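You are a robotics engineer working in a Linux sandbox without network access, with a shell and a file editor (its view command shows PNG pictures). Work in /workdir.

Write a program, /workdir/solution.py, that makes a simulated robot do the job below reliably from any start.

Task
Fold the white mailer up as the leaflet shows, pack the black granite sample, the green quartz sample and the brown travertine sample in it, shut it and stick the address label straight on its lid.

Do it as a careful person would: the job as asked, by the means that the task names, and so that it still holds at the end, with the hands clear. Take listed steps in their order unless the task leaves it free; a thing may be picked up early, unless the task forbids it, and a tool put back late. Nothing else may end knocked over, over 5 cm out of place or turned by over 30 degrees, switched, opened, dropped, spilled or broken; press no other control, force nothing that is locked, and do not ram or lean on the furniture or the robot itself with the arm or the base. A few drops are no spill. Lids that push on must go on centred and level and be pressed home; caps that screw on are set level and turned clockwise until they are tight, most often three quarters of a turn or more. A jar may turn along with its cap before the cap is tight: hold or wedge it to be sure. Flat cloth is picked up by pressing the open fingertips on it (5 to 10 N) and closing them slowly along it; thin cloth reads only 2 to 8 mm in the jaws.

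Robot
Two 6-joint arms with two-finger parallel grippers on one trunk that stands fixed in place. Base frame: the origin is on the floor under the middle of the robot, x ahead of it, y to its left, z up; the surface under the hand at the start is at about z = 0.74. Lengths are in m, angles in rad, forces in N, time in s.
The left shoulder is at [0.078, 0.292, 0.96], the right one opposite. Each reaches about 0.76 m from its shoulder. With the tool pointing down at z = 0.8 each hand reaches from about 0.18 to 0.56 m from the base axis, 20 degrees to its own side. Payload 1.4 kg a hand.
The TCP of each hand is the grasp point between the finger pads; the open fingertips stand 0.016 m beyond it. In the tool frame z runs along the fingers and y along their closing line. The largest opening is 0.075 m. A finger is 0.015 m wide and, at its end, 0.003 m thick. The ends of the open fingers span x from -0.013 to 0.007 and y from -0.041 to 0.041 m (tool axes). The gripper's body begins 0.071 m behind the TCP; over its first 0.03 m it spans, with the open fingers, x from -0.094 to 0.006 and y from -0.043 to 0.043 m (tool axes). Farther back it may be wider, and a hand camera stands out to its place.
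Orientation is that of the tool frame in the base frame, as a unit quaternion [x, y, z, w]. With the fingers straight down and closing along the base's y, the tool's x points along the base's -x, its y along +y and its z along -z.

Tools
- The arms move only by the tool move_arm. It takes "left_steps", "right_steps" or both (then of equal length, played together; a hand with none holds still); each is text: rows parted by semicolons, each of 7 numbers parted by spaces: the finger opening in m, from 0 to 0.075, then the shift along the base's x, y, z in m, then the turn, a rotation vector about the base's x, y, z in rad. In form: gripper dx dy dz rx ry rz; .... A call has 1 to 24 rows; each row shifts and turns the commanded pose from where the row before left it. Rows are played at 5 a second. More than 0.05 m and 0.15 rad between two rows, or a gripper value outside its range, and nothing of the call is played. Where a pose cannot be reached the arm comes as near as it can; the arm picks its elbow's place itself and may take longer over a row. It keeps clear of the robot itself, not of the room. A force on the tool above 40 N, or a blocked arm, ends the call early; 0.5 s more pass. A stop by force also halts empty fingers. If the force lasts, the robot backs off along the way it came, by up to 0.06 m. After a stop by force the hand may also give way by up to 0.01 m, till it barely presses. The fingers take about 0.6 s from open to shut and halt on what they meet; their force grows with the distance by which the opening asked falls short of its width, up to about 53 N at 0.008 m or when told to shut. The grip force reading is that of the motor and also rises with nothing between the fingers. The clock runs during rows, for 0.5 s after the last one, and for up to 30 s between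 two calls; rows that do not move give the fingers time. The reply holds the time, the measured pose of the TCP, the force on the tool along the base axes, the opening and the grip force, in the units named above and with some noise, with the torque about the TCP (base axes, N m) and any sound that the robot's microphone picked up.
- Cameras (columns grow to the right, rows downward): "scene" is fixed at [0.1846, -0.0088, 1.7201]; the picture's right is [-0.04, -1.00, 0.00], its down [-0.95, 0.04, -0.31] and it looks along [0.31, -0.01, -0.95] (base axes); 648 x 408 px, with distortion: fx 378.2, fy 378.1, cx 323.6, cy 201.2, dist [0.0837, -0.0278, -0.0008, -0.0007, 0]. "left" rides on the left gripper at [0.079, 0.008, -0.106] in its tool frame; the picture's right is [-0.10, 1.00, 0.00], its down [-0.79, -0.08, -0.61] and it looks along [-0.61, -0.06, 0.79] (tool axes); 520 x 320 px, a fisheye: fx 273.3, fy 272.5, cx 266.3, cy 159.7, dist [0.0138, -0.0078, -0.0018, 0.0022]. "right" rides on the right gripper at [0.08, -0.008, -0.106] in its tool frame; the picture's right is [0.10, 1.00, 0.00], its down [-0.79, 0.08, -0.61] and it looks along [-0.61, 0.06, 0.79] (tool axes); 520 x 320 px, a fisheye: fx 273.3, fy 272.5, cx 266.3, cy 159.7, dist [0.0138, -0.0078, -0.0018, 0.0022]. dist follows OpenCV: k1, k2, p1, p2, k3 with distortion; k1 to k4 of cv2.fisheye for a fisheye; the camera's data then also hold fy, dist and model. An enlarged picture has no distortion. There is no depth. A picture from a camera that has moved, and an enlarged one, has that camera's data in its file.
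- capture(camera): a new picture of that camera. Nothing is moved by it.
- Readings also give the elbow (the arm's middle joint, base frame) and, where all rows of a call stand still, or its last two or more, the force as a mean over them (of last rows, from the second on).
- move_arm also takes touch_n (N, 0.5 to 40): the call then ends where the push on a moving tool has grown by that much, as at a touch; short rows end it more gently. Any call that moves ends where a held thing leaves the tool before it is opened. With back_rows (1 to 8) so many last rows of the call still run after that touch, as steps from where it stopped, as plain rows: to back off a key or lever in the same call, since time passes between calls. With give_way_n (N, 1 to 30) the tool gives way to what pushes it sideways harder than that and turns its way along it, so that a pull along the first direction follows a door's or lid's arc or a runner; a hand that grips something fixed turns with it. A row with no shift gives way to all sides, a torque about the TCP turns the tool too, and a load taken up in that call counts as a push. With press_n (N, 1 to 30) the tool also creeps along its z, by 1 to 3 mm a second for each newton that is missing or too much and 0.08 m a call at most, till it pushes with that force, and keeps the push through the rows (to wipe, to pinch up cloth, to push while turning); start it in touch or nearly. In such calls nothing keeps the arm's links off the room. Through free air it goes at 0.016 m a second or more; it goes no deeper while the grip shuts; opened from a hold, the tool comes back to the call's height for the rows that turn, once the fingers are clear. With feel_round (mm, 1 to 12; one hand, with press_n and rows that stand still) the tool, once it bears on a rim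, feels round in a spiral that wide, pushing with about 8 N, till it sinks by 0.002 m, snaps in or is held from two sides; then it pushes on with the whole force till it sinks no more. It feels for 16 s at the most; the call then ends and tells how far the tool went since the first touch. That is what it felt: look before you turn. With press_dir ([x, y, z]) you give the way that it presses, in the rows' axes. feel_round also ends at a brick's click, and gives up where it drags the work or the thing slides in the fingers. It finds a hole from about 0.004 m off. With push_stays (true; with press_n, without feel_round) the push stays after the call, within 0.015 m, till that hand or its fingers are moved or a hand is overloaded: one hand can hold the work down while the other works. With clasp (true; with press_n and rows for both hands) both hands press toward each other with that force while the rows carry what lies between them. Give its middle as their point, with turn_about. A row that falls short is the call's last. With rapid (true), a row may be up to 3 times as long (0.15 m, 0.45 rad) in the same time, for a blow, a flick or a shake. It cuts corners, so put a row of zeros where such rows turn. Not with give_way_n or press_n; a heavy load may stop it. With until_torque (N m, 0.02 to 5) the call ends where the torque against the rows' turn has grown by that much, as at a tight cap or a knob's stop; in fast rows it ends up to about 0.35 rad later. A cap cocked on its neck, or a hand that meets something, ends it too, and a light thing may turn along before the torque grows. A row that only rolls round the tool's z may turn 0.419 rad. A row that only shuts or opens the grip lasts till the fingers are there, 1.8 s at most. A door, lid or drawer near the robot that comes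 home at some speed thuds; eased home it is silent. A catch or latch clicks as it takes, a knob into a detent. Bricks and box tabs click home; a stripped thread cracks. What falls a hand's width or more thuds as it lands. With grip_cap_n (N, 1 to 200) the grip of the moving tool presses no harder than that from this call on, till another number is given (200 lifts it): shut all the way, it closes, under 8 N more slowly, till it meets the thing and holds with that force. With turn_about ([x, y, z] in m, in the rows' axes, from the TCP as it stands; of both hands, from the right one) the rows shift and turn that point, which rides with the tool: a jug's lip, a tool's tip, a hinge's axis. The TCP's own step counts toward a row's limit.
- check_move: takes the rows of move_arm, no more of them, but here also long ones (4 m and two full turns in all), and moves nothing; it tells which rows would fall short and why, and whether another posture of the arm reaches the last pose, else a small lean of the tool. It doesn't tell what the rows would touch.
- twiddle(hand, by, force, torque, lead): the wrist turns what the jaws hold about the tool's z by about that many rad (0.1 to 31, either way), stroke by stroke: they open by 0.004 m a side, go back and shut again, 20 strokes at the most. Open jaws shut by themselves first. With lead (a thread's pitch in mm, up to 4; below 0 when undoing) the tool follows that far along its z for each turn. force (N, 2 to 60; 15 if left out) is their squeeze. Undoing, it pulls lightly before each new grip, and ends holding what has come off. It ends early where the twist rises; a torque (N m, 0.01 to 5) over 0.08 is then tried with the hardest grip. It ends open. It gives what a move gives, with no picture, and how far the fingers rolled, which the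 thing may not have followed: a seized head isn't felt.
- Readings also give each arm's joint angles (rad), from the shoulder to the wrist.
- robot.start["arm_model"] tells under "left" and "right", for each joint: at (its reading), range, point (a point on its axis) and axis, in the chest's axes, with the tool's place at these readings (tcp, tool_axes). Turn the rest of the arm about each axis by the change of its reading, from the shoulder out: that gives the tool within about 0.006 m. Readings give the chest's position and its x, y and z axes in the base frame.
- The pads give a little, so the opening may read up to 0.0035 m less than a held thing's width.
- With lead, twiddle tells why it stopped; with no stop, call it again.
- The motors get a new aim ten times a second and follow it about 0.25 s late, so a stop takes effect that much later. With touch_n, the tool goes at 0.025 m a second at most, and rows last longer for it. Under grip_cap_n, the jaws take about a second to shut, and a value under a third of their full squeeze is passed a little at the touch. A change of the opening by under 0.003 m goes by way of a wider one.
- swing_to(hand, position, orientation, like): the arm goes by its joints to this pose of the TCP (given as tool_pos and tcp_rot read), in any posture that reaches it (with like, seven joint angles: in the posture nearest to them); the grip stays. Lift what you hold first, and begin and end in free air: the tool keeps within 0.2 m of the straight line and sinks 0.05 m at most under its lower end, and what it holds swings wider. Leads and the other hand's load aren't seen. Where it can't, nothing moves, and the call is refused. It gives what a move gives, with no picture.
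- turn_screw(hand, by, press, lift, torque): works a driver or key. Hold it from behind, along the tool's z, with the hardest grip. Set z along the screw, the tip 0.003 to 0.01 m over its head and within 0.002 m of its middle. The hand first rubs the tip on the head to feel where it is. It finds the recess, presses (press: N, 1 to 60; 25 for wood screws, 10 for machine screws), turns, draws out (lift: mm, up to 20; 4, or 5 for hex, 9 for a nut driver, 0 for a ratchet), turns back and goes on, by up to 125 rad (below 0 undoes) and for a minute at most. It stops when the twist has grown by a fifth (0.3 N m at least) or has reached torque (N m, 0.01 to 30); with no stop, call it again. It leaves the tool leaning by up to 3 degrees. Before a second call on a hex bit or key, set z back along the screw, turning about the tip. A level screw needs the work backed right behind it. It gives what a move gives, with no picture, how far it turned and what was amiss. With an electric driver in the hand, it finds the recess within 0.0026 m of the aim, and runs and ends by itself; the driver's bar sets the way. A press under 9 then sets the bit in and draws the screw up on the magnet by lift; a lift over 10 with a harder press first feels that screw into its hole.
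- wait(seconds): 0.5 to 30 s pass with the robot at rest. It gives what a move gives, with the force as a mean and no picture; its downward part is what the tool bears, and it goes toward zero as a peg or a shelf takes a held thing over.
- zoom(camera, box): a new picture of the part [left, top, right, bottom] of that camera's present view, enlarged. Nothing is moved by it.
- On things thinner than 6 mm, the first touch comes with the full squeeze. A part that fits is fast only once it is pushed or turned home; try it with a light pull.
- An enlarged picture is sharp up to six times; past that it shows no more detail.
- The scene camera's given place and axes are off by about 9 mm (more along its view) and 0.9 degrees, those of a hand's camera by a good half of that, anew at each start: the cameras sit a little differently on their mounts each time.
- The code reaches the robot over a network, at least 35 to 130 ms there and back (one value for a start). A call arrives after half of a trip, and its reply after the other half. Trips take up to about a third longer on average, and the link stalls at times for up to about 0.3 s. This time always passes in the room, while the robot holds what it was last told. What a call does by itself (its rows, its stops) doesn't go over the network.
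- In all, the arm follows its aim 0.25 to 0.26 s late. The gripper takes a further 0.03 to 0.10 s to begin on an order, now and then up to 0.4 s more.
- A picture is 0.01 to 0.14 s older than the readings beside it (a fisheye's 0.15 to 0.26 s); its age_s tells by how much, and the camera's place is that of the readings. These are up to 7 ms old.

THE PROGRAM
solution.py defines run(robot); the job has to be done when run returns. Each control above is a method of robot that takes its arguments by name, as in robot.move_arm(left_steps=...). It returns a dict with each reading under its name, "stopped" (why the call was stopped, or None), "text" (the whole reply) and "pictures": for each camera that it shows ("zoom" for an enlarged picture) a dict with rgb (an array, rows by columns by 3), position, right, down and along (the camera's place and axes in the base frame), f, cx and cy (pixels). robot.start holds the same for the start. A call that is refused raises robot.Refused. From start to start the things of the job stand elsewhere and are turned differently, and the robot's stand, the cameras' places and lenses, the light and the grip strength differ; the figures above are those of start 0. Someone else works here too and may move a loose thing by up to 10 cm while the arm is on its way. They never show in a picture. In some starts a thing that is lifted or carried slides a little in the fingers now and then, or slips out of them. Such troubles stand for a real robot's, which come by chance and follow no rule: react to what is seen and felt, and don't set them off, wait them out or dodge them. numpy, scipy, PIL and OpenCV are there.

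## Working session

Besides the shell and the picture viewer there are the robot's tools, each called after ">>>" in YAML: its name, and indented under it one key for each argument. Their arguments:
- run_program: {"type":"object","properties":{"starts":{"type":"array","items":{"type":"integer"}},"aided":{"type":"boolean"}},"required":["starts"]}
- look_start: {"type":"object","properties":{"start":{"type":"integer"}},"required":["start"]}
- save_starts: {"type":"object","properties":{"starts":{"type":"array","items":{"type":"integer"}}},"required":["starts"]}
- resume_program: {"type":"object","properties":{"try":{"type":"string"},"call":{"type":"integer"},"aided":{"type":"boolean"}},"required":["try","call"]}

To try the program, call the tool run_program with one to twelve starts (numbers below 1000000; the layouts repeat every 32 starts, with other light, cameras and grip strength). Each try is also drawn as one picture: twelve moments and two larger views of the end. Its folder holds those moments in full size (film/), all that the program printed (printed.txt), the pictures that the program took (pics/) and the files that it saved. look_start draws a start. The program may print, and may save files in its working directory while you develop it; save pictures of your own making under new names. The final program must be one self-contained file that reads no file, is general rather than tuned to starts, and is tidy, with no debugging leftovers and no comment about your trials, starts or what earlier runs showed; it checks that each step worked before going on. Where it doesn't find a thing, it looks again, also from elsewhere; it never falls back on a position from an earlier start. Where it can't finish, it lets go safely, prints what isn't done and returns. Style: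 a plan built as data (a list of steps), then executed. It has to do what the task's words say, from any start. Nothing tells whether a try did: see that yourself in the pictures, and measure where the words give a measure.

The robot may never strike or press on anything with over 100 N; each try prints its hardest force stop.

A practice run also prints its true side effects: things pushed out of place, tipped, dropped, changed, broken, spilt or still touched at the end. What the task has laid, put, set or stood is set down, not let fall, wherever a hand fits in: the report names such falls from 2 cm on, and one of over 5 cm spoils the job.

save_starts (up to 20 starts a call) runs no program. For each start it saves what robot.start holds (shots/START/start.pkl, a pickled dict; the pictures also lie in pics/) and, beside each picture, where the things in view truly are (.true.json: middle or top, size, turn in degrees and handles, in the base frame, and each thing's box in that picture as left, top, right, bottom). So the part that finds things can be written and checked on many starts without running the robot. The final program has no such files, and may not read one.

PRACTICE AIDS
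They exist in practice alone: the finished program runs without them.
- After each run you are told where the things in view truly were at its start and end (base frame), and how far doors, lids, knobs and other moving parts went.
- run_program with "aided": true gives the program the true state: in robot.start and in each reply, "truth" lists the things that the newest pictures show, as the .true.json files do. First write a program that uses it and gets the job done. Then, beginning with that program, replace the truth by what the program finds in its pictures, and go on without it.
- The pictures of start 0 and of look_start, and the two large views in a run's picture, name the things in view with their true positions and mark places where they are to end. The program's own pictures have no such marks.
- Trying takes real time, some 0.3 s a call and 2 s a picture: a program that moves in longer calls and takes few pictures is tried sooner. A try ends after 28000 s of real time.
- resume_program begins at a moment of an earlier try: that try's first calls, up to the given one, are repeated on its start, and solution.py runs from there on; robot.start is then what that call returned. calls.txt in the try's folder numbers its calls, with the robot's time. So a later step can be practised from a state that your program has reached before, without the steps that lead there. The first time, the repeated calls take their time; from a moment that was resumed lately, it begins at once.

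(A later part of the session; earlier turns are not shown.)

```bash
cd /workdir; cat src/b_arms.py
```

```text
# ---------------------------------------------------------------- the arms

SHOULDER = {L: np.array([60.0, 300, 960]), R: np.array([60.0, -300, 960])}
UPPER_ARM, FOREARM, WRIST_LINK = 264.0, np.array([245.0, 60.0]), 74.0
WRIST = np.array([-44.0, 0, -182.3])
JOINT_MIDDLE, JOINT_SWAY = np.array([0, 15, 88.5, 0, 0, 0]), np.array([170, 103, 86.5, 88, 88, 118])
CHEST_X, CHEST_Z = 168.0, 875.0
CAMERA_RADIUS = 22

# Balls that cover a finger (y from its inner face), the rest of the hand and the arm's links.
FINGER_BALLS = np.array([(0, 1, -5, 6), (-2, 3, -16, 8), (-14, 3, -16, 7), (-4, 5, -30, 10), (-26, 5, -30, 10), (-8, 9, -46, 14),
                         (-42, 9, -46, 14), (-10, 13, -62, 16), (-44, 13, -62, 16), (-78, 13, -64, 16)], float)
HAND_BALLS = np.array([(x, y, -92, 24) for x in (-18, -44, -70) for y in (-22, 22)]
                      + [(20, 0, -135, 15), (52, 0, -135, 15), (86, 0, -131, CAMERA_RADIUS), (-44, 0, -130, 36), (-44, 0, -160, 36)], float)
LINK_RADII = np.array([35, 35, 34, 36] + [41] * 6 + [43] * 2, float)
RADII = np.r_[FINGER_BALLS[:, 3], FINGER_BALLS[:, 3], HAND_BALLS[:, 3], LINK_RADII]
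FINGERS = 2 * len(FINGER_BALLS)
GUARD = np.where(np.arange(len(RADII)) >= len(RADII) - len(LINK_RADII) - 2, 12.0, 0.0)


class Trouble(Exception):
    """A step did not work out."""


def joints_for(hand, T):
    """The arm's joint angles (rad) for hand poses, and how many degrees they keep from their ends."""
    wrist = T[..., :3, :3] @ WRIST + T[..., :3, 3] - SHOULDER[hand]
    swing = np.arctan2(wrist[..., 1], wrist[..., 0])
    out = np.stack([np.cos(swing), np.sin(swing), 0 * swing], -1)
    x, z = T[..., :3, 0], T[..., :3, 2]
    sideways = np.arcsin(np.clip(np.sum(z * np.cross(UP, out), -1), -1, 1))
    pitch = np.arctan2(-z[..., 2], np.sum(z * out, -1))
    top = np.sin(pitch)[..., None] * out + np.cos(pitch)[..., None] * UP
    roll = np.arctan2(np.sum(np.cross(x, top) * z, -1), -np.sum(x * top, -1))
    radius = np.sum(wrist * out, -1)
    far, high = radius - 20 - WRIST_LINK * np.cos(pitch), wrist[..., 2] + WRIST_LINK * np.sin(pitch)
    span, lower = np.hypot(far, high), np.linalg.norm(FOREARM)
    lift = np.arctan2(far, high) - np.arccos(np.clip((UPPER_ARM ** 2 + span ** 2 - lower ** 2) / (2 * UPPER_ARM * span), -1, 1))
    slope = np.arctan2(UPPER_ARM * np.cos(lift) - high, far - UPPER_ARM * np.sin(lift)) + np.arctan2(FOREARM[1], FOREARM[0])
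    q = np.stack([swing, lift, slope - lift + np.pi / 2, pitch - slope, sideways, roll], -1)
    spare = (JOINT_SWAY - np.abs(np.degrees(q) - JOINT_MIDDLE)).min(-1)
    return q, np.minimum(spare, np.minimum(UPPER_ARM + lower - 8 - span, radius - 110) / 2)


def arm_at(hand, q):
    """The hand's poses for joint angles, and the middles of the balls that cover the links."""
    q = np.moveaxis(q, -1, 0)[..., None]
    out = np.cos(q[0]) * EX + np.sin(q[0]) * EY

    def axes(slope):
        return np.cos(slope) * out - np.sin(slope) * UP, np.sin(slope) * out + np.cos(slope) * UP

    slope = q[1] + q[2] - np.pi / 2
    along, top = axes(slope + q[3])
    shoulder = SHOULDER[hand] + 20 * out
    elbow = shoulder + UPPER_ARM * axes(q[1])[1]
    knuckle = elbow + FOREARM[0] * axes(slope)[0] + FOREARM[1] * axes(slope)[1]
    wrist = knuckle + WRIST_LINK * along
    z = np.cos(q[4]) * along + np.sin(q[4]) * np.cross(UP, out)
    x = np.sin(q[5]) * np.cross(top, z) - np.cos(q[5]) * top
    T = np.zeros(x.shape[:-1] + (4, 4))
    T[..., :3, :] = np.stack([x, np.cross(z, x), z, wrist - WRIST[0] * x - WRIST[2] * z], -1)
    T[..., 3, 3] = 1
    links = [wrist, wrist + 40 * top, (wrist + knuckle) / 2, knuckle] + [elbow + (knuckle - elbow) * t for t in np.arange(6) / 6]
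    return T, np.stack(links + [shoulder + (elbow - shoulder) * t for t in (0.4, 0.7)], -2)


def within_reach(hand, T):
    """A pose with the same place of the fingertips, leaning otherwise where a joint would be near its end."""
    for _ in range(12):
        q = np.clip(np.degrees(joints_for(hand, T)[0]) - JOINT_MIDDLE, 5 - JOINT_SWAY, JOINT_SWAY - 5) + JOINT_MIDDLE
        near = arm_at(hand, np.radians(q))[0]
        T = shift((T - near)[:3, 3]) @ near
    return T


def joints_moved(hand, T, offsets):
    q = joints_for(hand, T)[0]
    return arm_at(hand, q + np.radians(offsets))[0] @ inverse(arm_at(hand, q)[0]) @ T


def truly(hand, T, errors):
    """Where a hand is that reads as T, given the errors of the arm's joints and of its foot."""
    return nudge(errors[6:], SHOULDER[hand]) @ joints_moved(hand, T, errors[:6])


def as_read(hand, T, errors):
    return joints_moved(hand, inverse(nudge(errors[6:], SHOULDER[hand])) @ T, -errors[:6])


def balls_at(hand, q, gap):
    T, links = arm_at(hand, q)
    finger = FINGER_BALLS[:, :3] + (0, gap / 2, 0)
    local = np.vstack([finger, finger * (1, -1, 1), HAND_BALLS[:, :3]])
    return np.concatenate([local @ np.swapaxes(T[..., :3, :3], -1, -2) + T[..., None, :3, 3], links], -2)


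def before_chest(points, radii):
    """How far the middles of balls keep from the chest, which the larger ones may overlap a little."""
    return np.maximum(points[..., 0] - CHEST_X, points[..., 2] - CHEST_Z) + np.where(radii == CAMERA_RADIUS, -3, radii / 3)


class Room:
    """What an arm has to keep clear of: the table, the chest, points on things and the other arm."""

    def __init__(self, points, other=None, bulk=0, floor=TABLE):
        self.tree = cKDTree(points)
        self.other, self.floor = other, floor
        self.radii = RADII + bulk * np.isin(np.arange(len(RADII)), (0, len(FINGER_BALLS)))

    def clearance(self, balls):
        """The free space round each ball."""
        fixed = np.minimum(balls[..., 2] - self.floor, before_chest(balls, RADII))
        free = np.minimum(fixed, self.tree.query(balls, distance_upper_bound=90)[0])
        if self.other is not None:
            squares = (balls ** 2).sum(-1)[..., None] + (self.other ** 2).sum(-1) - 2 * balls @ self.other.T
            free = np.minimum(free, (np.sqrt(np.abs(squares)) - RADII - GUARD).min(-1) - GUARD)
        return free - self.radii

    def route(self, hand, start, goal, gap):
        """Joint angles to go through, bent away from all that is near the straight way."""
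        def ways(bends, count):
            t = np.linspace(0, 1, count)[:, None]
            shapes = np.stack([np.interp(t[:, 0], np.linspace(0, 1, 5), row) for row in np.eye(5)[1:4]], 1)
            q = start + t * (goal - start) + shapes @ bends
            limit = np.maximum(np.radians(JOINT_SWAY - 4), np.abs(start + t * (goal - start) - np.radians(JOINT_MIDDLE)))
            return np.radians(JOINT_MIDDLE) + np.clip(q - np.radians(JOINT_MIDDLE), -limit, limit)

        def judge(bends, count):
            balls = balls_at(hand, ways(bends, count), gap)
            free = self.clearance(balls).min(-1)
            steps = np.linalg.norm(np.diff(balls[..., :-len(LINK_RADII), :], axis=-3), axis=-1).max(-1)
            danger = np.exp(np.minimum((24 - np.minimum(free[..., 1:], free[..., :-1] + steps) + steps / 4) / 5, 12))
            return (steps * (1 + danger)).sum(-1), free, steps.sum(-1)

        rng = np.random.default_rng(0)
        best = np.zeros((3, 6))
        count = int(np.clip(judge(best, 12)[2] / 12, 8, 48))
        cost, free, _ = judge(best, count)
        wanted = min(22, free[0] - 3, free[-1] - 3)
        straight = free.min() >= wanted and (np.mean(free > 20) > 0.6 or count < 12)
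        for spread in () if straight else (0.1, 0.3, 0.15, 0.5, 0.2, 0.1, 0.35, 0.15, 0.08, 0.1, 0.05, 0.05):
            noise = (rng.normal(size=(40, 1, 6)) * [[0.7], [1], [0.7]] + rng.normal(size=(40, 3, 6)) / 2) * [0.5, 0.7, 0.7, 1, 1, 1]
            tries = best * rng.uniform(0.6, 1.05, (40, 1, 1)) + spread * noise
            costs, frees, _ = judge(tries, count)
            if costs.min() < cost:
                best, cost, free = tries[costs.argmin()], costs.min(), frees[costs.argmin()]
        if free.min() < min(wanted, 4) - 3:
            raise Trouble("the %s hand has no free way" % hand)
        return ways(best, 13 if best.any() else 2 + int(np.abs(goal - start).max() / 0.25))[1:]


class Arms:
    """Moves the hands through poses and keeps track of what they were last told."""

    def __init__(self, robot):
        self.robot = robot
        self.reply = robot.start
        self.heard = ""
        self.carrying = False
        self.errors = {hand: np.zeros(12) for hand in SIDE}
        self.aim = {hand: self.pose(hand) for hand in SIDE}
        self.gap = {hand: min(WIDE, self.opening(hand)) for hand in SIDE}

    def pose(self, hand):
        T = shift(1000 * np.array(self.reply[hand + "_tool_pos"]))
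        T[:3, :3] = Rotation.from_quat(self.reply[hand + "_tcp_rot"]).as_matrix()
        return truly(hand, T @ shift(0, 0, TIP), self.errors[hand])

    def correct(self, hand, errors):
        self.aim[hand] = truly(hand, as_read(hand, self.aim[hand], self.errors[hand]), errors)
        self.errors[hand] = errors.copy()

    def opening(self, hand):
        return 1000 * self.reply[hand + "_opening"]

    def force(self, hand):
        return np.array(self.reply[hand + "_wrist_force"])

    def spare(self, hand, poses):
        """How far the joints keep from their ends in these poses."""
        first = joints_for(hand, poses)[1]
        return np.where(first < -8, first, joints_for(hand, as_read(hand, poses, self.errors[hand]))[1])

    def balls(self, hand):
        return balls_at(hand, joints_for(hand, self.pose(hand))[0], self.gap[hand])

    def _rows(self, paths, gaps, step):
        """The rows of move_arm for these poses, and for each row the number of the pose it leads to."""
        rows, leads_to = {hand: [] for hand in paths}, []
        for i in range(len(next(iter(paths.values())))):
            legs = {}
            for hand, poses in paths.items():
                a, b = (as_read(hand, T, self.errors[hand]) @ shift(0, 0, -TIP) for T in (poses[i - 1] if i else self.aim[hand], poses[i]))
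                legs[hand] = np.r_[(b - a)[:3, 3] / 1000, np.radians(rotvec(b @ inverse(a)))]
            size = max(max(np.linalg.norm(leg[:3]) * 1000, np.linalg.norm(leg[3:]) * 220) for leg in legs.values())
            count = max(1, int(np.ceil(size / step)))
            leads_to += [i] * count
            for hand, leg in legs.items():
                rows[hand] += [" ".join("%.6f" % x for x in (gaps[hand][i] / 1000, *leg / count))] * count
        return rows, leads_to

    def move(self, paths, gaps=None, step=30, **options):
        """Runs the hands through their lists of poses; True where a touch ended it."""
        gaps = {hand: np.broadcast_to((gaps or {}).get(hand, self.gap[hand]), len(poses)) for hand, poses in paths.items()}
        rows, leads_to = self._rows(paths, gaps, step)
        self.gap.update({hand: gaps[hand][-1] for hand in paths})
        fell_short = False
        for first in range(0, len(leads_to), 24):
            self.reply = self.robot.move_arm(**{hand + "_steps": ";".join(rows[hand][first:first + 24]) for hand in rows}, **options)
            self.heard += self.reply["text"]
            why = self.reply["stopped"]
            misses = re.findall(r"short by ([\d.]+) m and ([\d.]+) rad", self.reply["text"])
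            fell_short = fell_short or bool(misses)
            out_of_reach = any(float(far) > 0.02 or float(angle) > 0.2 for far, angle in misses)
            if why or out_of_reach:
                self.unload(*paths)
                if why and "left the tool" in why and not self.carrying:
                    row = re.search(r"row (\d+)", why)
                    rest = leads_to[min(first + (int(row.group(1)) if row else 1), len(leads_to)) - 1]
                    return self.move({hand: paths[hand][rest:] for hand in paths}, {hand: gaps[hand][rest:] for hand in paths}, step, **options)
                if out_of_reach or "touch_n" not in options:
                    raise Trouble(why or "a pose is out of reach")
                return True
        self.aim.update({hand: self.pose(hand) if fell_short else poses[-1] for hand, poses in paths.items()})
        return False

    def follow(self, paths, gaps=None, slack=15, step=10, **options):
        """Like move, but at each pose makes up for what the soft joints fall short, by `slack` at most."""
        lead = {hand: np.zeros((2, 3)) for hand in paths}
        for i in range(len(next(iter(paths.values())))):
            for _ in range(3):
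                self.move({hand: [poses[i]] for hand, poses in paths.items()}, gaps and {hand: gaps[hand][i] for hand in gaps}, step, **options)
                most = 0
                for hand, poses in paths.items():
                    now = self.pose(hand)
                    wish = lead[hand] + [(poses[i] - now)[:3, 3], 3 * rotvec(poses[i] @ inverse(now))]
                    more = wish * np.minimum(1, slack / (np.linalg.norm(wish, axis=1, keepdims=True) + 1e-9)) - lead[hand]
                    lead[hand] += more
                    self.aim[hand] = shift(-more[0]) @ turn(more[1] + 1e-9, -np.linalg.norm(more[1]) / 3, poses[i][:3, 3]) @ self.aim[hand]
                    most = max(most, np.linalg.norm(more[0]))
                if most < 2.5:
                    break

    def go(self, hand, *poses, gap=None, **options):
        return self.move({hand: poses}, None if gap is None else {hand: gap}, **options)

    def back_off(self, hand, distance, **options):
        self.go(hand, self.aim[hand] @ shift(0, 0, -distance), **options)

    def lift(self, hand, height, **options):
        return self.go(hand, shift(0, 0, height) @ self.aim[hand], **options)

    def travel(self, hand, T, things, gap=None, bulk=0):
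        """Goes through free air, round the things and the other arm."""
        gap = self.gap[hand] if gap is None else gap
        T = within_reach(hand, T)
        if self.spare(hand, T) < -4:
            raise Trouble("the %s hand cannot take a pose" % hand)
        self.unload(hand)
        start, goal = joints_for(hand, np.array([self.aim[hand], T]))[0]
        way = Room(things, self.balls(OTHER[hand]), bulk).route(hand, start, goal, max(gap, self.gap[hand]))
        self.go(hand, *arm_at(hand, way)[0], gap=gap)

    def jaws(self, hand, gap, **options):
        self.go(hand, *[self.aim[hand]] * 3, gap=gap, **options)

    def settle(self, goals):
        """Makes up for what the soft joints fall short of the goals."""
        self.unload(*goals)
        self.move({hand: [T] for hand, T in goals.items()})

    def unload(self, *hands):
        """Takes the places of hands that bear nothing as what they were told."""
        self.aim.update({hand: self.pose(hand) for hand in hands})

    def touch(self, hand, depth, force=7):
        """Lowers a hand till it meets something."""
        return self.lift(hand, -depth, touch_n=force)

    def press(self, hand, force):
        """Lets a hand that touches something bear down on it from now on."""
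        self.go(hand, *[self.aim[hand]] * 8, press_n=force, press_dir=[0, 0, -1], push_stays=True)
        self.unload(hand)

    def grip(self, hand, least, most, what):
        """Shuts the jaws and makes sure that they hold something of about that thickness."""
        self.jaws(hand, 0, grip_cap_n=200)
        if not least < self.opening(hand) < most:
            raise Trouble("the %s hand has missed %s" % (hand, what))

    def wait(self, seconds):
        self.reply = self.robot.wait(seconds=seconds)
        self.heard += self.reply["text"]
```

```bash
cd /workdir; cat src/c_eyes.py
```

```text
# ---------------------------------------------------------------- pictures

class Picture:
    """A camera's picture, with the pose it came with and the one it is believed to have."""

    def __init__(self, shot, camera="scene"):
        self.shot, self.camera = shot, camera
        self.pose = self.given = np.eye(4)
        self.given[:3] = np.column_stack([shot["right"], shot["down"], shot["along"], 1000 * np.array(shot["position"])])
        self.free = np.pad(np.full(np.array(shot["rgb"].shape[:2]) - 6, 255, np.uint8), 3)
        self.rgb = cv2.GaussianBlur(shot["rgb"].astype(np.float32), (0, 0), 0.7)
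        logs = np.log(self.rgb + 12)
        self.layers = np.dstack([logs[..., 2] - logs[..., 0], logs[..., 2], self.rgb.max(2)])
        bright = self.rgb[..., 2] >= np.percentile(self.rgb[..., 2], 88)
        self.white = min(np.median(self.layers[bright][:, 0]), -0.05)

    def pixels(self, points):
        """Where points appear."""
        shot, P = self.shot, apply(inverse(self.pose), points)
        k = np.r_[shot.get("dist", []), np.zeros(5)]
        if shot.get("model") == "fisheye":
            off = np.hypot(P[..., :1], P[..., 1:2]) + 1e-9
            angle = np.minimum(np.arctan2(off, P[..., 2:]), 1.4)
            xy = P[..., :2] / off * angle * np.polyval([*k[3::-1], 1], angle ** 2)
        else:
            xy = P[..., :2] / np.maximum(P[..., 2:], 1)
            square = np.minimum((xy ** 2).sum(-1, keepdims=True), 2)
            xy = xy * (np.polyval([k[4], k[1], k[0], 1], square) + 2 * xy @ k[[3, 2], None]) + square * k[[3, 2]]
        return xy * (shot["f"], shot.get("fy", shot["f"])) + (shot["cx"], shot["cy"])

    def blot(self, balls, radii):
        """Marks what balls hide."""
        depths = apply(inverse(self.pose), balls)[:, 2]
        distances = np.linalg.norm(balls - self.pose[:3, 3], axis=1)
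        for pixel, radius, depth, distance in zip(self.pixels(balls), radii, depths, distances):
            if depth > radius + 15:
                cv2.circle(self.free, tuple(int(c) for c in pixel), int(self.shot["f"] * radius / distance), 0, -1)

    def shows(self, pixels):
        return self.sample(self.free, pixels) > 200

    def sample(self, image, pixels):
        spots = np.clip(pixels, -9, 9999).astype(np.float32).reshape(len(pixels), -1, 2)
        values = cv2.remap(image, spots, None, cv2.INTER_LINEAR, borderMode=cv2.BORDER_REPLICATE)
        return values.reshape(pixels.shape[:-1] + image.shape[2:])

    def edges_near(self, pixels, normals, reach, plain):
        """For each pixel the offsets along its normal and the strengths of the likeliest edges of a white face.

        A `plain` edge leads to something darker or more coloured, any other to more white card.
        """
        span = int(min(reach.max(), 60)) + 3
        offsets = np.arange(-span, span + 1.0)
        lines = pixels[:, None] + offsets[:, None] * normals[:, None]
        along = normals[:, None, ::-1] * (1, -1)
        tint, light, top = np.moveaxis(np.mean([self.sample(self.layers, lines + t * along) for t in (-3, -1, 1, 3)], 0), -1, 0)
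        drop = lambda values: np.roll(values, 1, 1) - np.roll(values, -1, 1)
        white = np.clip((np.roll(tint, 2, 1) - self.white + 0.32) / 0.12, 0, 1) * (np.roll(top, 2, 1) > 70)
        step = np.where(plain[:, None], np.maximum(drop(tint) / 0.1, 0) + np.maximum(drop(light) / 0.4, 0), np.abs(drop(light)) / 0.2)
        before, after = np.roll(step, 1, 1), np.roll(step, -1, 1)
        peaks = (step >= before) & (step > after) & (np.abs(offsets) <= np.minimum(reach, span - 3)[:, None])
        beside_black = np.minimum(np.roll(top, -3, 1), np.roll(top, -6, 1)) < 60
        strength = peaks * white * step ** 2 / (0.25 + step ** 2) * np.where(beside_black, 0.3, 1) * self.shows(lines)
        best = np.argsort(-strength, 1)[:, :5]
        exact = offsets + (after - before) / np.maximum(2 * (2 * step - before - after), 1e-6)
        return np.take_along_axis(exact, best, 1), np.take_along_axis(strength, best, 1)


def match(gains, offsets, strengths, noise, start, tries):
    """The unknowns (a priori standard normal) that lay most model edges on edges found, and each edge's weight."""
    spread = np.linalg.norm(gains, axis=1)
    z = start + np.random.default_rng(0).normal(size=(tries, len(start))) * np.linspace(0, 1.2, tries)[:, None]
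    for share in (0.6, 0.4, 0.3, 0.2, 0.12, 0.07, 0.04, 0.02, 0, 0):
        width = noise + share * np.minimum(spread, np.abs(offsets).max() / 3)
        likely = strengths * np.exp(-0.5 * ((offsets - ((z - start) @ gains.T)[..., None]) / width[:, None]) ** 2)
        total = likely.sum(-1) + 1e-9
        weights = total / (total + 0.15) / (width ** 2 * 8)
        aims = (likely * offsets).sum(-1) / total + gains @ start
        weighted = gains.T * weights[:, None]
        z = np.linalg.solve(weighted @ gains + np.eye(len(start)), weighted @ aims[..., None])[..., 0]
    best = np.argmax(np.log(1 + total / 0.15).sum(1) / 8 - (z ** 2).sum(1) / 2)
    return z[best], weights[best], total[best]


def rim_of(name):
    """Points on a panel's rim, the way out at each, and the crease that it lies on, if any."""
    outline = np.array(PANELS[name][3], float)
    points = along_outline(outline, 4)
    sides = np.roll(points, -1, 0) - points
    points, out = points + sides / 2, np.cross(sides, UP) / np.linalg.norm(sides, axis=1)[:, None]
    creases = np.full(len(points), "", object)
    for other, (parent, _, _, around) in PANELS.items():
        if name == parent or other == PANELS[name][0]:
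            creases[inside(around, points + out, 0)] = other if name == parent else name
    u, v = np.abs(points[:, :2]).T
    plain = ~((name == "front") & (u < 12) & (v > 125)) & ~((u > 236) & (v > 17) & (v < 39))
    return points[plain], out[plain], creases[plain]


RIMS = {name: rim_of(name) for name in PANELS}


def card_before(panels, eye, points):
    """How far before each point the line of sight first meets a panel; -inf where it meets none."""
    first = np.full(len(points), -np.inf)
    for name, T in panels.items():
        a, b = apply(inverse(T), eye), apply(inverse(T), points)
        share = a[2] / (a[2] - b[:, 2] + 1e-9)
        hit = (share > 0) & inside(PANELS[name][3], a + share[:, None] * (b - a))
        first = np.where(hit, np.maximum(first, (1 - share) * np.linalg.norm(b - a, axis=1)), first)
    return first


def mailer_edges(box, eye):
    """The edges of the faces that can be seen: points, directions, ways out, whether plain, and panel names."""
    panels = {name: box.panel(name) for name in PANELS}
    found = []
    for name, (points, out, creases) in RIMS.items():
        T = panels[name]
        sight = apply(inverse(T), eye) - points
        sight /= np.linalg.norm(sight, axis=1)[:, None]
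        face = np.sign(sight[0, 2])
        keep = (np.abs(sight[:, 2]) > 0.06) & np.array([not crease or box.angles[crease] > 35 for crease in creases])
        cut = (creases == "") & ((sight * out).sum(1) > 0.25)
        found.append((apply(T, points + face * UP * CARD / 2)[keep], (np.cross(UP, out) @ T[:3, :3].T)[keep], (out @ T[:3, :3].T)[keep],
                      cut[keep], ((creases != "") & (face > 0))[keep], np.full(keep.sum(), name, object)))
    points, ways, out, cut, hollow, names = (np.concatenate(part) for part in zip(*found))
    across = np.cross(points - eye, ways)
    across *= (np.sign((across * out).sum(1)) / np.linalg.norm(across, axis=1))[:, None]
    beyond = card_before(panels, eye, points + 5 * across)
    seen = (card_before(panels, eye, points) < 3) & (beyond < 10) & ~(hollow & np.isfinite(beyond))
    plain = cut | ~np.isfinite(beyond)
    seen &= plain | (np.abs(beyond) > 4)
    return points[seen], ways[seen], across[seen], plain[seen], names[seen]


def edge_ways(layers, faint):
    """The cosine and sine of twice the way of each edge in an image, faded out where the edge is faint."""
    down, right = np.gradient(cv2.GaussianBlur(layers.astype(np.float32), (0, 0), 0.8).reshape(*layers.shape[:2], -1), axis=(0, 1))
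    return np.array([(down ** 2 - right ** 2).sum(2), (2 * down * right).sum(2)]) / ((down ** 2 + right ** 2).sum(2) + faint ** 2)


class TopView:
    """A picture laid out on a level plane, with x down the rows and y along them."""

    def __init__(self, picture, middle, reach, grain):
        self.middle, self.grain, self.eye = np.array(middle, float), grain, picture.pose[:3, 3]
        self.half = int(reach / grain)
        self.points = self.middle + grain * np.mgrid[-self.half:self.half + 1, -self.half:self.half + 1, :1].transpose(1, 2, 3, 0)[:, :, 0]
        pixels = picture.pixels(self.points)
        self.known = picture.shows(pixels)
        self.rgb = picture.sample(picture.rgb, pixels)
        tint, _, self.light = np.moveaxis(picture.sample(picture.layers, pixels), -1, 0)
        self.white = np.clip((tint - picture.white + 0.22) / 0.08, -1, 1) * (self.light > 85) - (self.light <= 85)

    def cover(self, shapes, rim=0):
        """What convex shapes hide, with a rim round it."""
        mask = np.zeros(self.known.shape, np.uint8)
        for points in shapes:
            rays = points - self.eye
            spots = (self.eye + rays * (self.middle[2] - self.eye[2]) / np.minimum(rays[:, 2:], -20) - self.middle) / self.grain + self.half
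            cv2.fillConvexPoly(mask, cv2.convexHull(np.round(16 * spots[:, 1::-1]).astype(np.int32)), 1, shift=4)
        return cv2.distanceTransform(1 - mask, cv2.DIST_L2, 5) * self.grain <= rim if rim else mask > 0

    def pattern(self, shapes, rim):
        """Positive on the shapes and negative round them."""
        within = self.cover(shapes)
        around = self.cover(shapes, rim) & ~within
        return within / within.sum() - around / around.sum()

    def outline(self, shapes):
        """Two patterns that go with the fields of edge_ways."""
        ways = edge_ways(self.cover(shapes), 1)
        ways *= np.hypot(*ways) > 0.01
        return list(ways / np.hypot(*ways).sum())

    def find(self, fields, patterns, yaws, height):
        """The level pose at which the patterns, made for a pose, agree best with the fields, and how well."""
        best = (None, -np.inf)
        for yaw in yaws:
            pose, score = lying(*self.middle[:2], yaw, height), 0
            for field, pattern in zip(fields, patterns(pose)):
                size = np.abs(np.argwhere(pattern) - self.half).max()
                kernel = pattern[self.half - size:self.half + size + 1, self.half - size:self.half + size + 1]
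                score += cv2.filter2D((field * self.known).astype(np.float32), -1, kernel, borderType=cv2.BORDER_CONSTANT)
            if score.max() > best[1]:
                best = (lying(*self.points.reshape(-1, 3)[score.argmax(), :2], yaw, height), score.max())
        return best


# ---------------------------------------------------------------- knowing where things are

UNKNOWNS = {"pose": slice(0, 6), "creases": slice(6, 22), "scene": slice(22, 28), L: slice(28, 46), R: slice(46, 64)}
ARM_DOUBT = [4, 4, 7, 0.6, 0.6, 0.6] + [0.7, 0.8, 1, 2, 2, 2] + [7, 5, 2.5, 0.3, 0.7, 0.3]
FIRST_DOUBT = np.r_[15, 15, 0.1, 0.03, 0.03, 4, np.full(16, 0.1), 7, 7, 10, 0.8, 0.8, 0.8, ARM_DOUBT, ARM_DOUBT]
FINGERTIP = np.array([3.7, 1.6, 0])


class Eyes:
    """A Kalman filter for the mailer's pose and creases and the errors of cameras and arms, fed with edges."""

    def __init__(self, robot, arms):
        self.robot, self.arms = robot, arms
        self.box = Mailer(lying(430, 0, -90))
        self.errors = np.zeros(len(FIRST_DOUBT))
        self.doubt = np.diag(FIRST_DOUBT ** 2)
        self.mount = {hand: inverse(arms.pose(hand)) @ Picture(robot.start["pictures"][hand]).given for hand in SIDE}
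        self.whole = Picture(robot.start["pictures"]["scene"])
        self.changed = {}
        self.pictures = []

    def camera_pose(self, picture, errors):
        own = errors[UNKNOWNS[picture.camera]]
        if picture.camera == "scene":
            return nudge(own, picture.given[:3, 3]) @ picture.given
        mount = self.mount[picture.camera]
        return truly(picture.camera, picture.given @ inverse(mount), own[6:]) @ mount @ nudge(own[:6])

    def take(self, camera="scene", around=None):
        """A new picture, from the scene camera enlarged round some points if they are given."""
        if around is None:
            picture = Picture(self.robot.capture(camera=camera)["pictures"][camera], camera)
        else:
            self.whole.pose = self.camera_pose(self.whole, self.errors)
            pixels, size = self.whole.pixels(around), np.array(self.whole.rgb.shape[1::-1])
            low = np.clip(pixels.min(0) - 16, 0, size - 40)
            high = np.clip(pixels.max(0) + 16, low + 39, size - 1)
            picture = Picture(self.robot.zoom(camera="scene", box=[int(c) for c in (*low, *high)])["pictures"]["zoom"])
        picture.pose = self.camera_pose(picture, self.errors)
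        for hand in SIDE:
            picture.blot(self.arms.balls(hand), RADII * (0.8 if hand == camera else 1.1))
        return picture

    def _edges(self, picture, box):
        """The mailer's edges in view: points, pixels, normals, pixels moved per mm, whether plain, and panel names."""
        points, ways, across, plain, names = mailer_edges(box, picture.pose[:3, 3])
        pixels = picture.pixels(points)
        normals = (picture.pixels(points + 0.1 * ways) - pixels)[:, ::-1] * (1, -1)
        normals /= np.linalg.norm(normals, axis=1)[:, None] + 1e-12
        scale = ((picture.pixels(points + 0.1 * across) - pixels) * normals).sum(1, keepdims=True) / 0.1
        seen = picture.shows(pixels)
        return [part[seen] for part in (points, pixels, normals * np.sign(scale), np.abs(scale) * across, plain, names)]

    def _gains(self, picture, box, errors, points, slopes, names):
        """How far each edge moves in the picture with each of the unknowns."""
        def turning(axis, about):
            return (np.cross(np.radians(axis), points - about) * slopes).sum(1)

        gains = np.zeros((len(points), len(errors)))
        gains[:, :3] = slopes @ box.pose[:3, :3]
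        gains[:, 3:6] = np.transpose([turning(axis, box.pose[:3, 3]) for axis in box.pose[:3, :3].T])
        for i, crease in enumerate(CREASES, 6):
            _, at, out, _ = PANELS[crease]
            moved = np.isin(names, [name for name in PANELS if hangs_on(name, crease)])
            gains[:, i] = moved * turning(box.panel(crease)[:3, :3] @ (out[1], -out[0], 0), box.point(crease, *at))
        here = self.camera_pose(picture, errors)
        for i in np.arange(len(errors))[UNKNOWNS[picture.camera]]:
            step = between(here, self.camera_pose(picture, errors + 0.01 * np.eye(len(errors))[i])) / 0.01
            gains[:, i] = -slopes @ step[:3] - turning(step[3:], here[:3, 3])
        return gains

    def _fit(self, pictures):
        """The mailer, errors and doubt that the pictures lead to, and the share of the edges that they bear out."""
        count = len(self.errors)
        root = np.linalg.cholesky(self.doubt + 1e-9 * np.eye(count))
        z = np.zeros(count + 6 * len(pictures))

        def state():
            change = root @ z[:count]
            angles = {name: self.box.angles[name] + more for name, more in zip(CREASES, change[UNKNOWNS["creases"]])}
            return Mailer(self.box.pose @ nudge(change[:6]), angles), self.errors + change

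        for tries, reach in ((48, 2.5), (16, 1), (1, 0.3), (1, 0.1)):
            box, errors = state()
            rows = []
            for k, picture in enumerate(pictures):
                own = slice(count + 6 * k, count + 6 * k + 6)
                shake = np.repeat((0.3, 0.01) if picture.camera == "scene" else (0.8, 0.2), 3)
                pose = self.camera_pose(picture, errors)
                picture.pose = nudge(z[own] * shake, pose[:3, 3]) @ pose
                points, pixels, normals, slopes, plain, names = self._edges(picture, box)
                if len(points) >= 20:
                    gains = np.zeros((len(points), len(z)))
                    gains[:, :count] = self._gains(picture, box, errors, points, slopes, names) @ root
                    gains[:, own] = -np.c_[slopes, np.cross(points - pose[:3, 3], np.radians(slopes))] * shake
                    found = picture.edges_near(pixels, normals, 4 + reach * np.linalg.norm(gains, axis=1), plain)
                    rows.append((gains, *found, np.hypot(0.7, 0.5 * np.linalg.norm(slopes, axis=1)), plain))
            if not rows:
                return self.box, self.errors, self.doubt, 0.0
            gains, offsets, strengths, noise, plain = (np.concatenate(part) for part in zip(*rows))
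            _, sizes, basis = np.linalg.svd(gains, full_matrices=False)
            basis = basis[sizes > 0.05]
            found, weights, agreement = match(gains @ basis.T, offsets, strengths, noise, basis @ z, tries)
            z = found @ basis
        left = np.linalg.inv((gains.T * weights) @ gains + np.eye(len(z)))[:count, :count]
        return *state(), root @ left @ root.T, np.sum(agreement[plain] > 0.3) / (plain.sum() + 8)

    def _likeness(self, pictures, box, crease):
        """How well the pictures bear out the panels that hang on a crease."""
        total = 0
        for picture in pictures:
            _, pixels, normals, slopes, plain, names = self._edges(picture, box)
            own = np.isin(names, [name for name in PANELS if hangs_on(name, crease)])
            if own.any():
                width = 1 + 1.3 * np.linalg.norm(slopes[own], axis=1)
                offsets, strengths = picture.edges_near(pixels[own], normals[own], 3 * width, plain[own])
                likely = (strengths * np.exp(-0.5 * (offsets / width[:, None]) ** 2)).max(1)
                total += np.sum((likely - 0.3) * np.where(plain[own], 1, 0.3))
        return total

    def _accept(self, box, errors, doubt):
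        self.box, self.errors, self.doubt = box, errors, doubt
        for hand in SIDE:
            self.arms.correct(hand, errors[UNKNOWNS[hand]][6:])

    def _forget(self, index, spread):
        self.doubt[index], self.doubt[:, index] = 0, 0
        self.doubt[index, index] = np.square(spread)

    def expect(self, angles, spread=10):
        """Notes creases that have been worked on, with the angles that they should have now."""
        self.box = self.box.bent(angles)
        for crease in angles:
            self._forget(6 + CREASES.index(crease), spread)
        self.changed.update(angles)

    def expect_pose(self, pose, slide, twist, tilt=0.2):
        self.box = self.box.at(pose)
        self._forget(np.arange(6), (slide, slide, 1.5 * tilt, tilt, tilt, twist))

    def spread(self, crease):
        return np.sqrt(np.diag(self.doubt)[6 + CREASES.index(crease)])

    def learn(self, pictures):
        """Takes in pictures of a mailer that has not moved; False if they do not show it."""
        *state, self.support = self._fit(pictures)
        if self.support > 0.55:
            self._accept(*state)
        return self.support > 0.55

    def search(self, yaws):
        """Looks for the mailer all over the table."""
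        view = TopView(self.take(), (500, 0, TABLE + CARD), 480, 4)
        pose, _ = view.find([view.white], lambda at: [view.pattern(self.box.at(at).faces(), 30)], yaws, TABLE + CARD / 2)
        self.expect_pose(pose, 15, 4)

    def look(self, *hands, slide=6, tilt=0.2, creep=2.5):
        """Finds the mailer on the table again, by the scene camera and the cameras of these hands; False if they do not show it."""
        before = lying(*self.box.pose[:2, 3], yaw_of(self.box.pose))
        self.box = self.box.at(before)
        self._forget([2, 3, 4], 0)
        self.doubt[:22, :22] += np.diag(np.r_[slide, slide, 1.5 * tilt, tilt, tilt, slide / 2, np.full(16, creep)] ** 2)
        self.pictures = [self.take(hand) for hand in hands]
        for again in (False, True):
            if again:
                self.search(yaw_of(before) + np.arange(-45, 46, 5))
            pictures = self.pictures + [self.take(around=self.box.points())]
            for crease in sorted(self.changed, key=CREASES.index):
                box = self._fit(pictures)[0]
                angles = np.arange(-12.0, 124, 3)
                scores = [self._likeness(pictures, box.bent({crease: angle}), crease) for angle in angles]
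                best = np.argmax(scores - np.minimum(np.abs(angles - self.changed[crease]) / 10, 4))
                self.box = self.box.bent({crease: angles[best]})
            if self.learn(pictures):
                self.changed = {}
                return True
        self.expect_pose(before, slide, slide / 2, tilt)
        return False

    def learn_fingertips(self, hand, pictures):
        """Sets a hand's camera right by where its open fingertips are in pictures with changing backgrounds."""
        picture, light = pictures[0], np.max([picture.layers[..., 2] for picture in pictures], 0)
        own = np.arange(UNKNOWNS[hand].start, UNKNOWNS[hand].start + 6)

        def pixel(tip, errors):
            picture.pose = self.mount[hand] @ nudge(errors)
            return picture.pixels(tip)

        for side in (-1, 1):
            tip = (FINGERTIP + (0, WIDE / 2, 0)) * (1, side, 1)
            guess = pixel(tip, self.errors[own])
            spots = guess + np.mgrid[-16:16:0.25, -16:16:0.25].T
            dark = picture.sample(light, spots) < 150
            if dark[:8].any() or not dark[-8:].any():
                continue
            top = np.argmax(dark.any(1))
            found = np.array([spots[top:top + 6][dark[top:top + 6]][:, 0].mean(), spots[top, 0, 1]])
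            gains = np.zeros((2, len(self.errors)))
            gains[:, own] = np.transpose([pixel(tip, self.errors[own] + 0.01 * e) - guess for e in np.eye(6)]) / 0.01
            trust = self.doubt @ gains.T @ np.linalg.inv(gains @ self.doubt @ gains.T + 0.7 ** 2 * np.eye(2))
            change = trust @ (found - guess)
            self._accept(self.box.at(self.box.pose @ nudge(change[:6])), self.errors + change, self.doubt - trust @ gains @ self.doubt)
```

```bash
cd /workdir; cat src/d_things.py src/e_ways.py
```

```text
# ---------------------------------------------------------------- the other things on the table

STONES = ("black granite sample", "green quartz sample", "brown travertine sample")
STONE, FEEDER, LABEL = (45, 60, 16), (68, 101, 60), (56, 80, 0)
FEEDER_BEHIND, LABEL_ASIDE = 36, 18


def corners(T, size):
    return apply(T, [(u, v, z) for u, v in rectangle(*size[:2]) for z in (0, size[2])])


def largest(mask):
    parts = ndimage.label(mask)[0]
    return parts == 1 + np.argmax(np.bincount(parts.ravel(), minlength=2)[1:])


class Table:
    """The table's extent and what stands on it: the leaflet, the feeder with its label and the samples."""

    def __init__(self, eyes):
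        self.eyes = eyes
        self.stones = {}
        picture = eyes.take()
        view = TopView(picture, (550, 0, TABLE), 560, 3)
        yellow = (view.rgb[..., 1] - view.rgb[..., 2]) * view.known
        middle = np.abs(view.points - view.middle).max(-1) < 280
        wood = ndimage.binary_opening(yellow > 0.65 * np.percentile(yellow[middle], 96), iterations=2)
        wood &= largest(wood | view.cover(eyes.box.faces(), 25))
        rows, columns = (np.flatnonzero(wood.sum(axis) > 25)[[0, -1]] for axis in (1, 0))
        self.low, self.high = view.points[rows, columns, :2]
        self.wood = np.median(self._colour(view.rgb[wood]), 0)
        white = (view.white > 0) & view.known & ~view.cover(eyes.box.faces(), 20) & (view.points[..., 0] > self.high[0] - 330)
        board = view.points[largest(ndimage.binary_opening(ndimage.binary_closing(white, iterations=2), iterations=4))]
        board = board if len(board) else np.array([(self.high[0], 0, TABLE)])
        foot = np.unique(np.round(board[board[:, 0] < board[:, 0].min() + 70] / 14), axis=0) * 14
        self.leaflet = np.vstack([foot + (z / 5, 0, z) for z in np.arange(0, 260, 20)])
        self.label = self.feeder = None
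        self.see_label(picture)

    @staticmethod
    def _colour(rgb):
        red, green, blue = np.moveaxis(np.log(rgb + 12), -1, 0)
        return np.stack([(green - red) / 0.16, (blue - red) / 0.3, red / 0.7], -1)

    def room(self, points):
        """How far points lie within the table's edges."""
        return np.minimum(points[..., :2] - self.low, self.high - points[..., :2]).min(-1)

    def points(self, without=()):
        stones = [block_points(pose, STONE) for name, pose in self.stones.items() if name not in without]
        feeder = [] if self.feeder is None else [block_points(self.feeder, FEEDER)]
        label = [] if self.label is None or "label" in without else [block_points(self.label, LABEL)]
        return np.vstack([self.leaflet, *stones, *feeder, *label])

    def find_label(self, picture=None):
        """The pose of the label on its feeder, with y toward the feeder's far end."""
        def shapes(pose):
            return [corners(pose, LABEL)], [corners(pose @ shift(0, FEEDER_BEHIND, 0), (*FEEDER[:2], 0))]

        def patterns(pose):
            label, feeder = (view.cover(shape) for shape in shapes(pose))
            return view.pattern(shapes(pose)[0], 8), (feeder & ~label) / (feeder & ~label).sum()

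        height = TABLE + FEEDER[2]
        view = TopView(picture or self.eyes.take(), (550, 0, height), 480, 3)
        on_table = self.room(view.points) > -40
        pose, score = view.find([view.white * on_table, (view.light < 105) & on_table], patterns, np.arange(0, 360, 8), height)
        if score < 1.5:
            return None
        view = TopView(self.eyes.take(around=corners(pose, (110, 130, 0))), pose[:3, 3], 75, 0.6)

        def rims(pose):
            label = view.cover(shapes(pose)[0])
            within = label & ~view.cover([corners(pose, (LABEL[0] - 5, LABEL[1] - 5, 0))])
            around = view.cover(shapes(pose)[0], 4) & ~label
            return [within / within.sum() - around / around.sum()]

        return view.find([view.white], rims, yaw_of(pose) + np.arange(-9, 10), height)[0]

    def see_label(self, picture=None):
        """Looks for the label on its feeder; True if it is there."""
        self.label = self.find_label(picture)
        if self.label is not None:
            self.feeder = self.label @ shift(0, FEEDER_BEHIND, -FEEDER[2])
        return self.label is not None

    def label_waits(self):
        """Whether the label is still where it was seen."""
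        view = TopView(self.eyes.take(), self.label[:3, 3], 60, 2)
        place = view.cover([corners(self.label @ shift(0, 15, 0), (44, 40, 0))])
        return np.mean((view.white > 0)[place] & view.known[place]) > 0.25

    def _strange(self, view):
        """Positive where the table does not look like wood and zero where it is hidden; also the wood's colour and where it is open."""
        others = self.eyes.box.faces() + [self.leaflet] + ([] if self.feeder is None else [corners(self.feeder, FEEDER)])
        others += [] if self.label is None else [corners(self.label, LABEL)]
        bare, colour = (self.room(view.points) > 2) & ~view.cover(others, 4), self._colour(view.rgb)
        near_wood = bare & view.known & (np.linalg.norm(colour - self.wood, axis=-1) < 1.3)
        wood = np.median(colour[near_wood], 0) if near_wood.sum() > 200 else self.wood
        return np.clip(np.linalg.norm(colour - wood, axis=-1) * 2 - 1.7, -1, 1) * bare, wood, ~view.cover(others, 2)

    def _stone_near(self, picture, pose, reach, grain):
        """The pose of the sample near a pose, how clear it is, and its colour."""
        def patterns(at):
            shape = [corners(at, STONE)]
            return [view.cover(shape) / view.cover(shape).sum() / 2] + view.outline(shape)

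        view = TopView(picture, (*pose[:2, 3], TABLE + STONE[2]), reach, grain)
        strange, wood, free = self._strange(view)
        pose, score = view.find([strange, *edge_ways(self._colour(view.rgb), 0.08 * grain) * free], patterns, np.arange(0, 180, 3), TABLE)
        return pose, score, np.median(self._colour(view.rgb[view.cover([corners(pose, STONE)])]) - wood, 0)

    def find_stones(self, wanted):
        """Looks all over the table for these samples; True if each was found."""
        picture = self.eyes.take()
        view = TopView(picture, (500, 0, TABLE + STONE[2]), 480, 3)
        parts, count = ndimage.label(ndimage.binary_opening((self._strange(view)[0] > 0) & view.known, iterations=4))
        found = [self._stone_near(picture, shift(view.points[parts == i + 1].mean(0)), 62, 1.2) for i in range(min(count, 12))]
        found = [one for i, one in enumerate(found) if all(np.linalg.norm(one[0] - other[0]) > 30 for other in found[:i])]
        found = sorted((one for one in found if one[1] > 0.7), key=lambda one: -one[1])[:len(wanted)]
        marks = {STONES[1]: lambda one: 2 * one[2][0] - one[2][1], STONES[2]: lambda one: -one[2][1], STONES[0]: lambda one: one[2][1]}
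        if len(found) < len(wanted):
            return False
        for name in (name for name in marks if name in wanted):
            self.stones[name] = found.pop(np.argmax([marks[name](one) for one in found]))[0]
        return True

    def see_stone(self, name, camera):
        """Looks closely at where a sample should be; True if it is there, or nearly."""
        pose = self.stones[name]
        picture = self.eyes.take(camera, corners(pose, (120, 130, 16)) if camera == "scene" else None)
        pose, score, _ = self._stone_near(picture, pose, 62, 1)
        if score > 0.7:
            self.stones[name] = lying(*pose[:2, 3], yaw_of(self.stones[name]) + wrap(yaw_of(pose) - yaw_of(self.stones[name]), 180), TABLE)
        return score > 0.7


# ---------------------------------------------------------------- the hands' ways
# Each is given for the right hand on a mailer at the origin; `placed` carries it over to either hand.

FLAT = Mailer(np.eye(4))
CHAIN = ("outer", "top", "inner")
CHAIN_END = 237.3
SCOOP_GAP = 60
WEIGHT, CREASE_STIFFNESS = 0.75, 570


def up(height, T):
    return shift(0, 0, height) @ T


def behind(distance, T):
    return T @ shift(0, 0, -distance)


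def facing(box, hand):
    """The mailer at the origin, mirrored for the left hand, so that the hand's own side is the right one."""
    def other_side(name):
        first = name.split()[0]
        return name.replace(first, OTHER[first]) if hand == L and first in SIDE else name

    return Mailer(np.eye(4), {other_side(name): angle for name, angle in box.angles.items()})


def placed(box, hand, poses):
    return box.pose @ sided(hand, np.array(poses))


def sliding(x, keys, rows):
    """The row for x, between rows that hold at the keys."""
    return [np.interp(x, keys, column) for column in zip(*rows)]


def scoop(inward, height, lean=6, skew=-11, swing=16, corner=-6):
    """The outer finger at the end of the flat side chain: it drags the edge up, then wriggles under it."""
    return (shift(CHAIN_END - inward, -5, height - CARD / 2) @ turn(EY, lean) @ turn(UP, swing) @ turn(EX, skew)
            @ frame((0, 0, 0), -UP, -EX) @ shift(-corner, SCOOP_GAP / 2, 0))


SCOOP_UP = [scoop(19, -2), scoop(22, 26)]
SCOOP_UNDER = [scoop(22, 26, 7, 30, 16), scoop(22, 26, 7, 30, -14), scoop(22, 28, 25, 0, -12, 6), scoop(23, 29, 45, 0, 0, 6)]
SCOOP_GRIP = [scoop(25, 26, 64, 0, 0, 6), scoop(45, 18, 64, 0, 0, 6)]


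def chain_grip(bend=1.0):
    return FLAT.bent({"right outer": 8 * bend, "right top": 9 * bend, "right inner": 9 * bend}).grip("right inner", 194, 0, 180, 1)


def chain_push(angle):
    """The outer finger behind the side chain as it stands at an angle."""
    lean, = sliding(angle, (30, 60, 102), [(50,), (40,), (10,)])
    at = (86 + 118 * np.cos(np.radians(angle)), -15, 118 * np.sin(np.radians(angle)))
    return tool(at, lean, -min(28, angle / 2), 0) @ shift(0, SCOOP_GAP / 2, 0)


EAR_LEANS = {"front": ((32, -12, -60), (25, 0, -60), (22, 18, -60)), "back": ((45, 0, -20), (38, -12, -40), (30, -25, -60))}


def ear_push(box, end, angle, behind=5):
    """A fingertip low on the back of an ear, whose wall gives a little while the ear is pushed."""
    ear, wall = "right %s ear" % end, box.angles[end]
    given = min(wall + 12, max(wall, 93))
    bent = box.bent({ear: angle, end: np.interp(angle, (0, 20, 60, 100), (wall, given, given, wall))})
    low, high = (bent.point(ear, 120, v if end == "back" else -v, -behind) for v in (57, 100))
    return tool(low + (high - low) * max((14 - low[2]) / (high[2] - low[2]), 0.2), *sliding(angle, (0, 75, 150), EAR_LEANS[end]))


def brace(wall, u=83, rise=0):
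    """The jaws round both ears of a side, with the palm's edge on the front one."""
    at = FLAT.bent({"front": wall, "right front ear": 90}).point("right front ear", 92, -125.5)
    return tool((u, at[1], at[2] + rise), 0, -45, 0) @ shift(-6, 0, 84)


def ear_grip(wall, ear=94):
    at = FLAT.bent({"back": wall, "right back ear": ear}).point("right back ear", 106, 101)
    return tool(at, 0, max(-50, -50 + (92 - wall) * 0.9), 0)


def ears_spread(angle):
    """The fingers pushing both ears in like swinging doors, and their gap."""
    sine, cosine = np.sin(np.radians(angle - 90)), np.cos(np.radians(angle - 90))
    return tool((80 - 40 * sine + 7 * cosine, 0, 42), 42, -10, 90), np.clip(2 * (54 - 40 * cosine - 6 * sine), 28, WIDE)


def roll(u, height, lean, gap=WIDE):
    """The inner finger on the side chain, which it lays over the ears and curls down inside."""
    return tool((u, -5, height), lean, -25, 0) @ shift(0, -gap / 2, 0)


ROLL_OVER = [roll(200, 85, 30), roll(125, 122, 25), roll(88, 132, 20), roll(55, 125, 20), roll(33, 106, 20), roll(22, 80, 20)]
ROLL_OUTSIDE = ROLL_OVER[0] @ shift(0, -30, 0)
CURL_GAPS = (75, 58, 44, 32, 24)
ROLL_DOWN = [roll(78 + 57 * np.cos(np.radians(angle)), 79 + 57 * np.sin(np.radians(angle)), lean, gap)
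             for angle, lean, gap in zip((200, 220, 235, 248, 254), (12, 5, 0, 0, 0), CURL_GAPS)]
SIDE_SQUEEZE, SIDE_SEAT = tool((80, -5, 25), 0, -25, 0), tool((80, 6, 25), 0, -32, 0)
SIDE_GRIP = tool((80, -12, 45), 0, -32, 0)
BASE_HOLDS = [tool((u, v, CARD / 2), out, ahead, spin) for u, v in ((15, 0), (35, 0), (30, -10))
              for out in (15, 25, 35) for ahead in (-25, -12, 0) for spin in (30, 50, 70, 90)]


def stone_grip(lean=30, short=3):
    """The jaws across a sample whose foot is at the origin."""
    return tool((0, -short, 0), 0, -lean, 0)


def flap_grip(box, angle):
    return box.bent({"lid": 0, "flap": angle}).grip("flap", 42, 268, 215, 1)


def wing_grip(box, wing, lid, slant):
    return box.bent({"right wing": wing, "lid": lid}).grip("right wing", 116.3, 204.5, 180 + slant, 1)


def lid_push(box, lid, behind=6):
    at = box.bent({"lid": lid}).point("lid", 0, np.interp(lid, (40, 62), (214.5, 202.5)), -behind)
    return tool(at, 45, -12, 0)


def flap_push(box, lid, flap, along, tilt):
    """The fingers' flank on the flap's end, `along` from their tips; below zero, the tips that far up the flap."""
    at = box.bent({"lid": lid, "flap": flap}).point("flap", 2, 301 + min(along, 0), -2)
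    slope = np.radians(45 + tilt)
    return tool(at - max(along, 0) * np.array([0, np.cos(slope), np.sin(slope)]), 10, -tilt, 0) @ shift(6, 0, 0)


FLAP_FOLD = ((38, 50, 22, 5), (38, 66, 20, 5), (38, 80, 15, 5), (38, 95, 8, 12), (39, 107, 0, 23), (40, 118, -5, 36))
SHOEHORN = tool((2, -37, 91), 14, -50, 0) @ shift(6, 0, 0)


def label_pinch(height, pitch, flip, slant=0, along=-27):
    """The jaws above and below the near end of a label whose middle is at the origin."""
    return shift(0, along, height) @ turn(UP, slant) @ frame((0, 0, 0), EY - UP * np.tan(np.radians(pitch)), flip * UP)


def carried(hand, poses):
    """The carrying hand's poses for poses of an unbent mailer in the room, given for the right hand."""
    mirror = np.diag([1, SIDE[hand], 1, 1.0]) @ np.array(poses) @ np.diag([SIDE[hand], 1, 1, 1.0])
    return mirror @ sided(hand, chain_grip(0))


def hanging(box, hand, grip):
    """The mailer as it hangs from a hand on its side chain, whose creases give under its weight."""
    def held(box):
        return box.at(grip @ inverse(sided(hand, facing(box, hand).grip("right inner", 194, 0, 180, 1))))

    weight = WEIGHT / len(box.points())
    for _ in range(4):
        box, angles = held(box), {}
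        for crease in (hand + " " + name for name in CHAIN):
            levers = box.points([name for name in PANELS if hangs_on(name, crease)]) - box.point(crease, *PANELS[crease][1])
            moment = weight * np.cross(levers.sum(0), UP) @ box.pose[:3, 1] * -SIDE[hand]
            angles[crease] = np.degrees(moment / CREASE_STIFFNESS)
        box = box.bent(angles)
    return held(box)


def twist(share):
    """How the mailer is tipped back in the air while the other hand folds its front wall."""
    return posed(*sliding(share, (0, 0.25, 0.5, 0.75, 1), ((456, 1, 1020, -140, -18, -6), (441, 25, 1028, -131, 1, -2),
                 (422, 43, 1021, -121, 20, -1), (409, 51, 1001, -112, 40, -4), (411, 50, 977, -103, 59, -10))))


def front_grip(box):
    return box.grip("front", 50, -96, 90, -1)


def toppled(ahead, height, yaw, slope, pitch):
    """The base tipped forward about the back wall's crease, while the lid bears on the table."""
    return lying(ahead, 0, yaw, TABLE + height) @ turn(EY, -slope) @ turn(EX, pitch) @ shift(0, -54, 0)


TOPPLE = [toppled(*row) for row in ((50, 270, -94, 20, -45), (35, 170, -91, 16, -50), (10, 100, -89, 12, -58), (0, 70, -87, 10, -75),
                                    (0, 55, -86, 8, -95), (0, 45, -86, 8, -115), (0, 45, -86, 8, -135), (0, 45, -86, 8, -145))]
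RIGHTING = [toppled(*row) for row in ((0, 50, -86, 8, -115), (0, 60, -86, 10, -90), (0, 110, -88, 14, -70), (20, 200, -94, 18, -40))]
```

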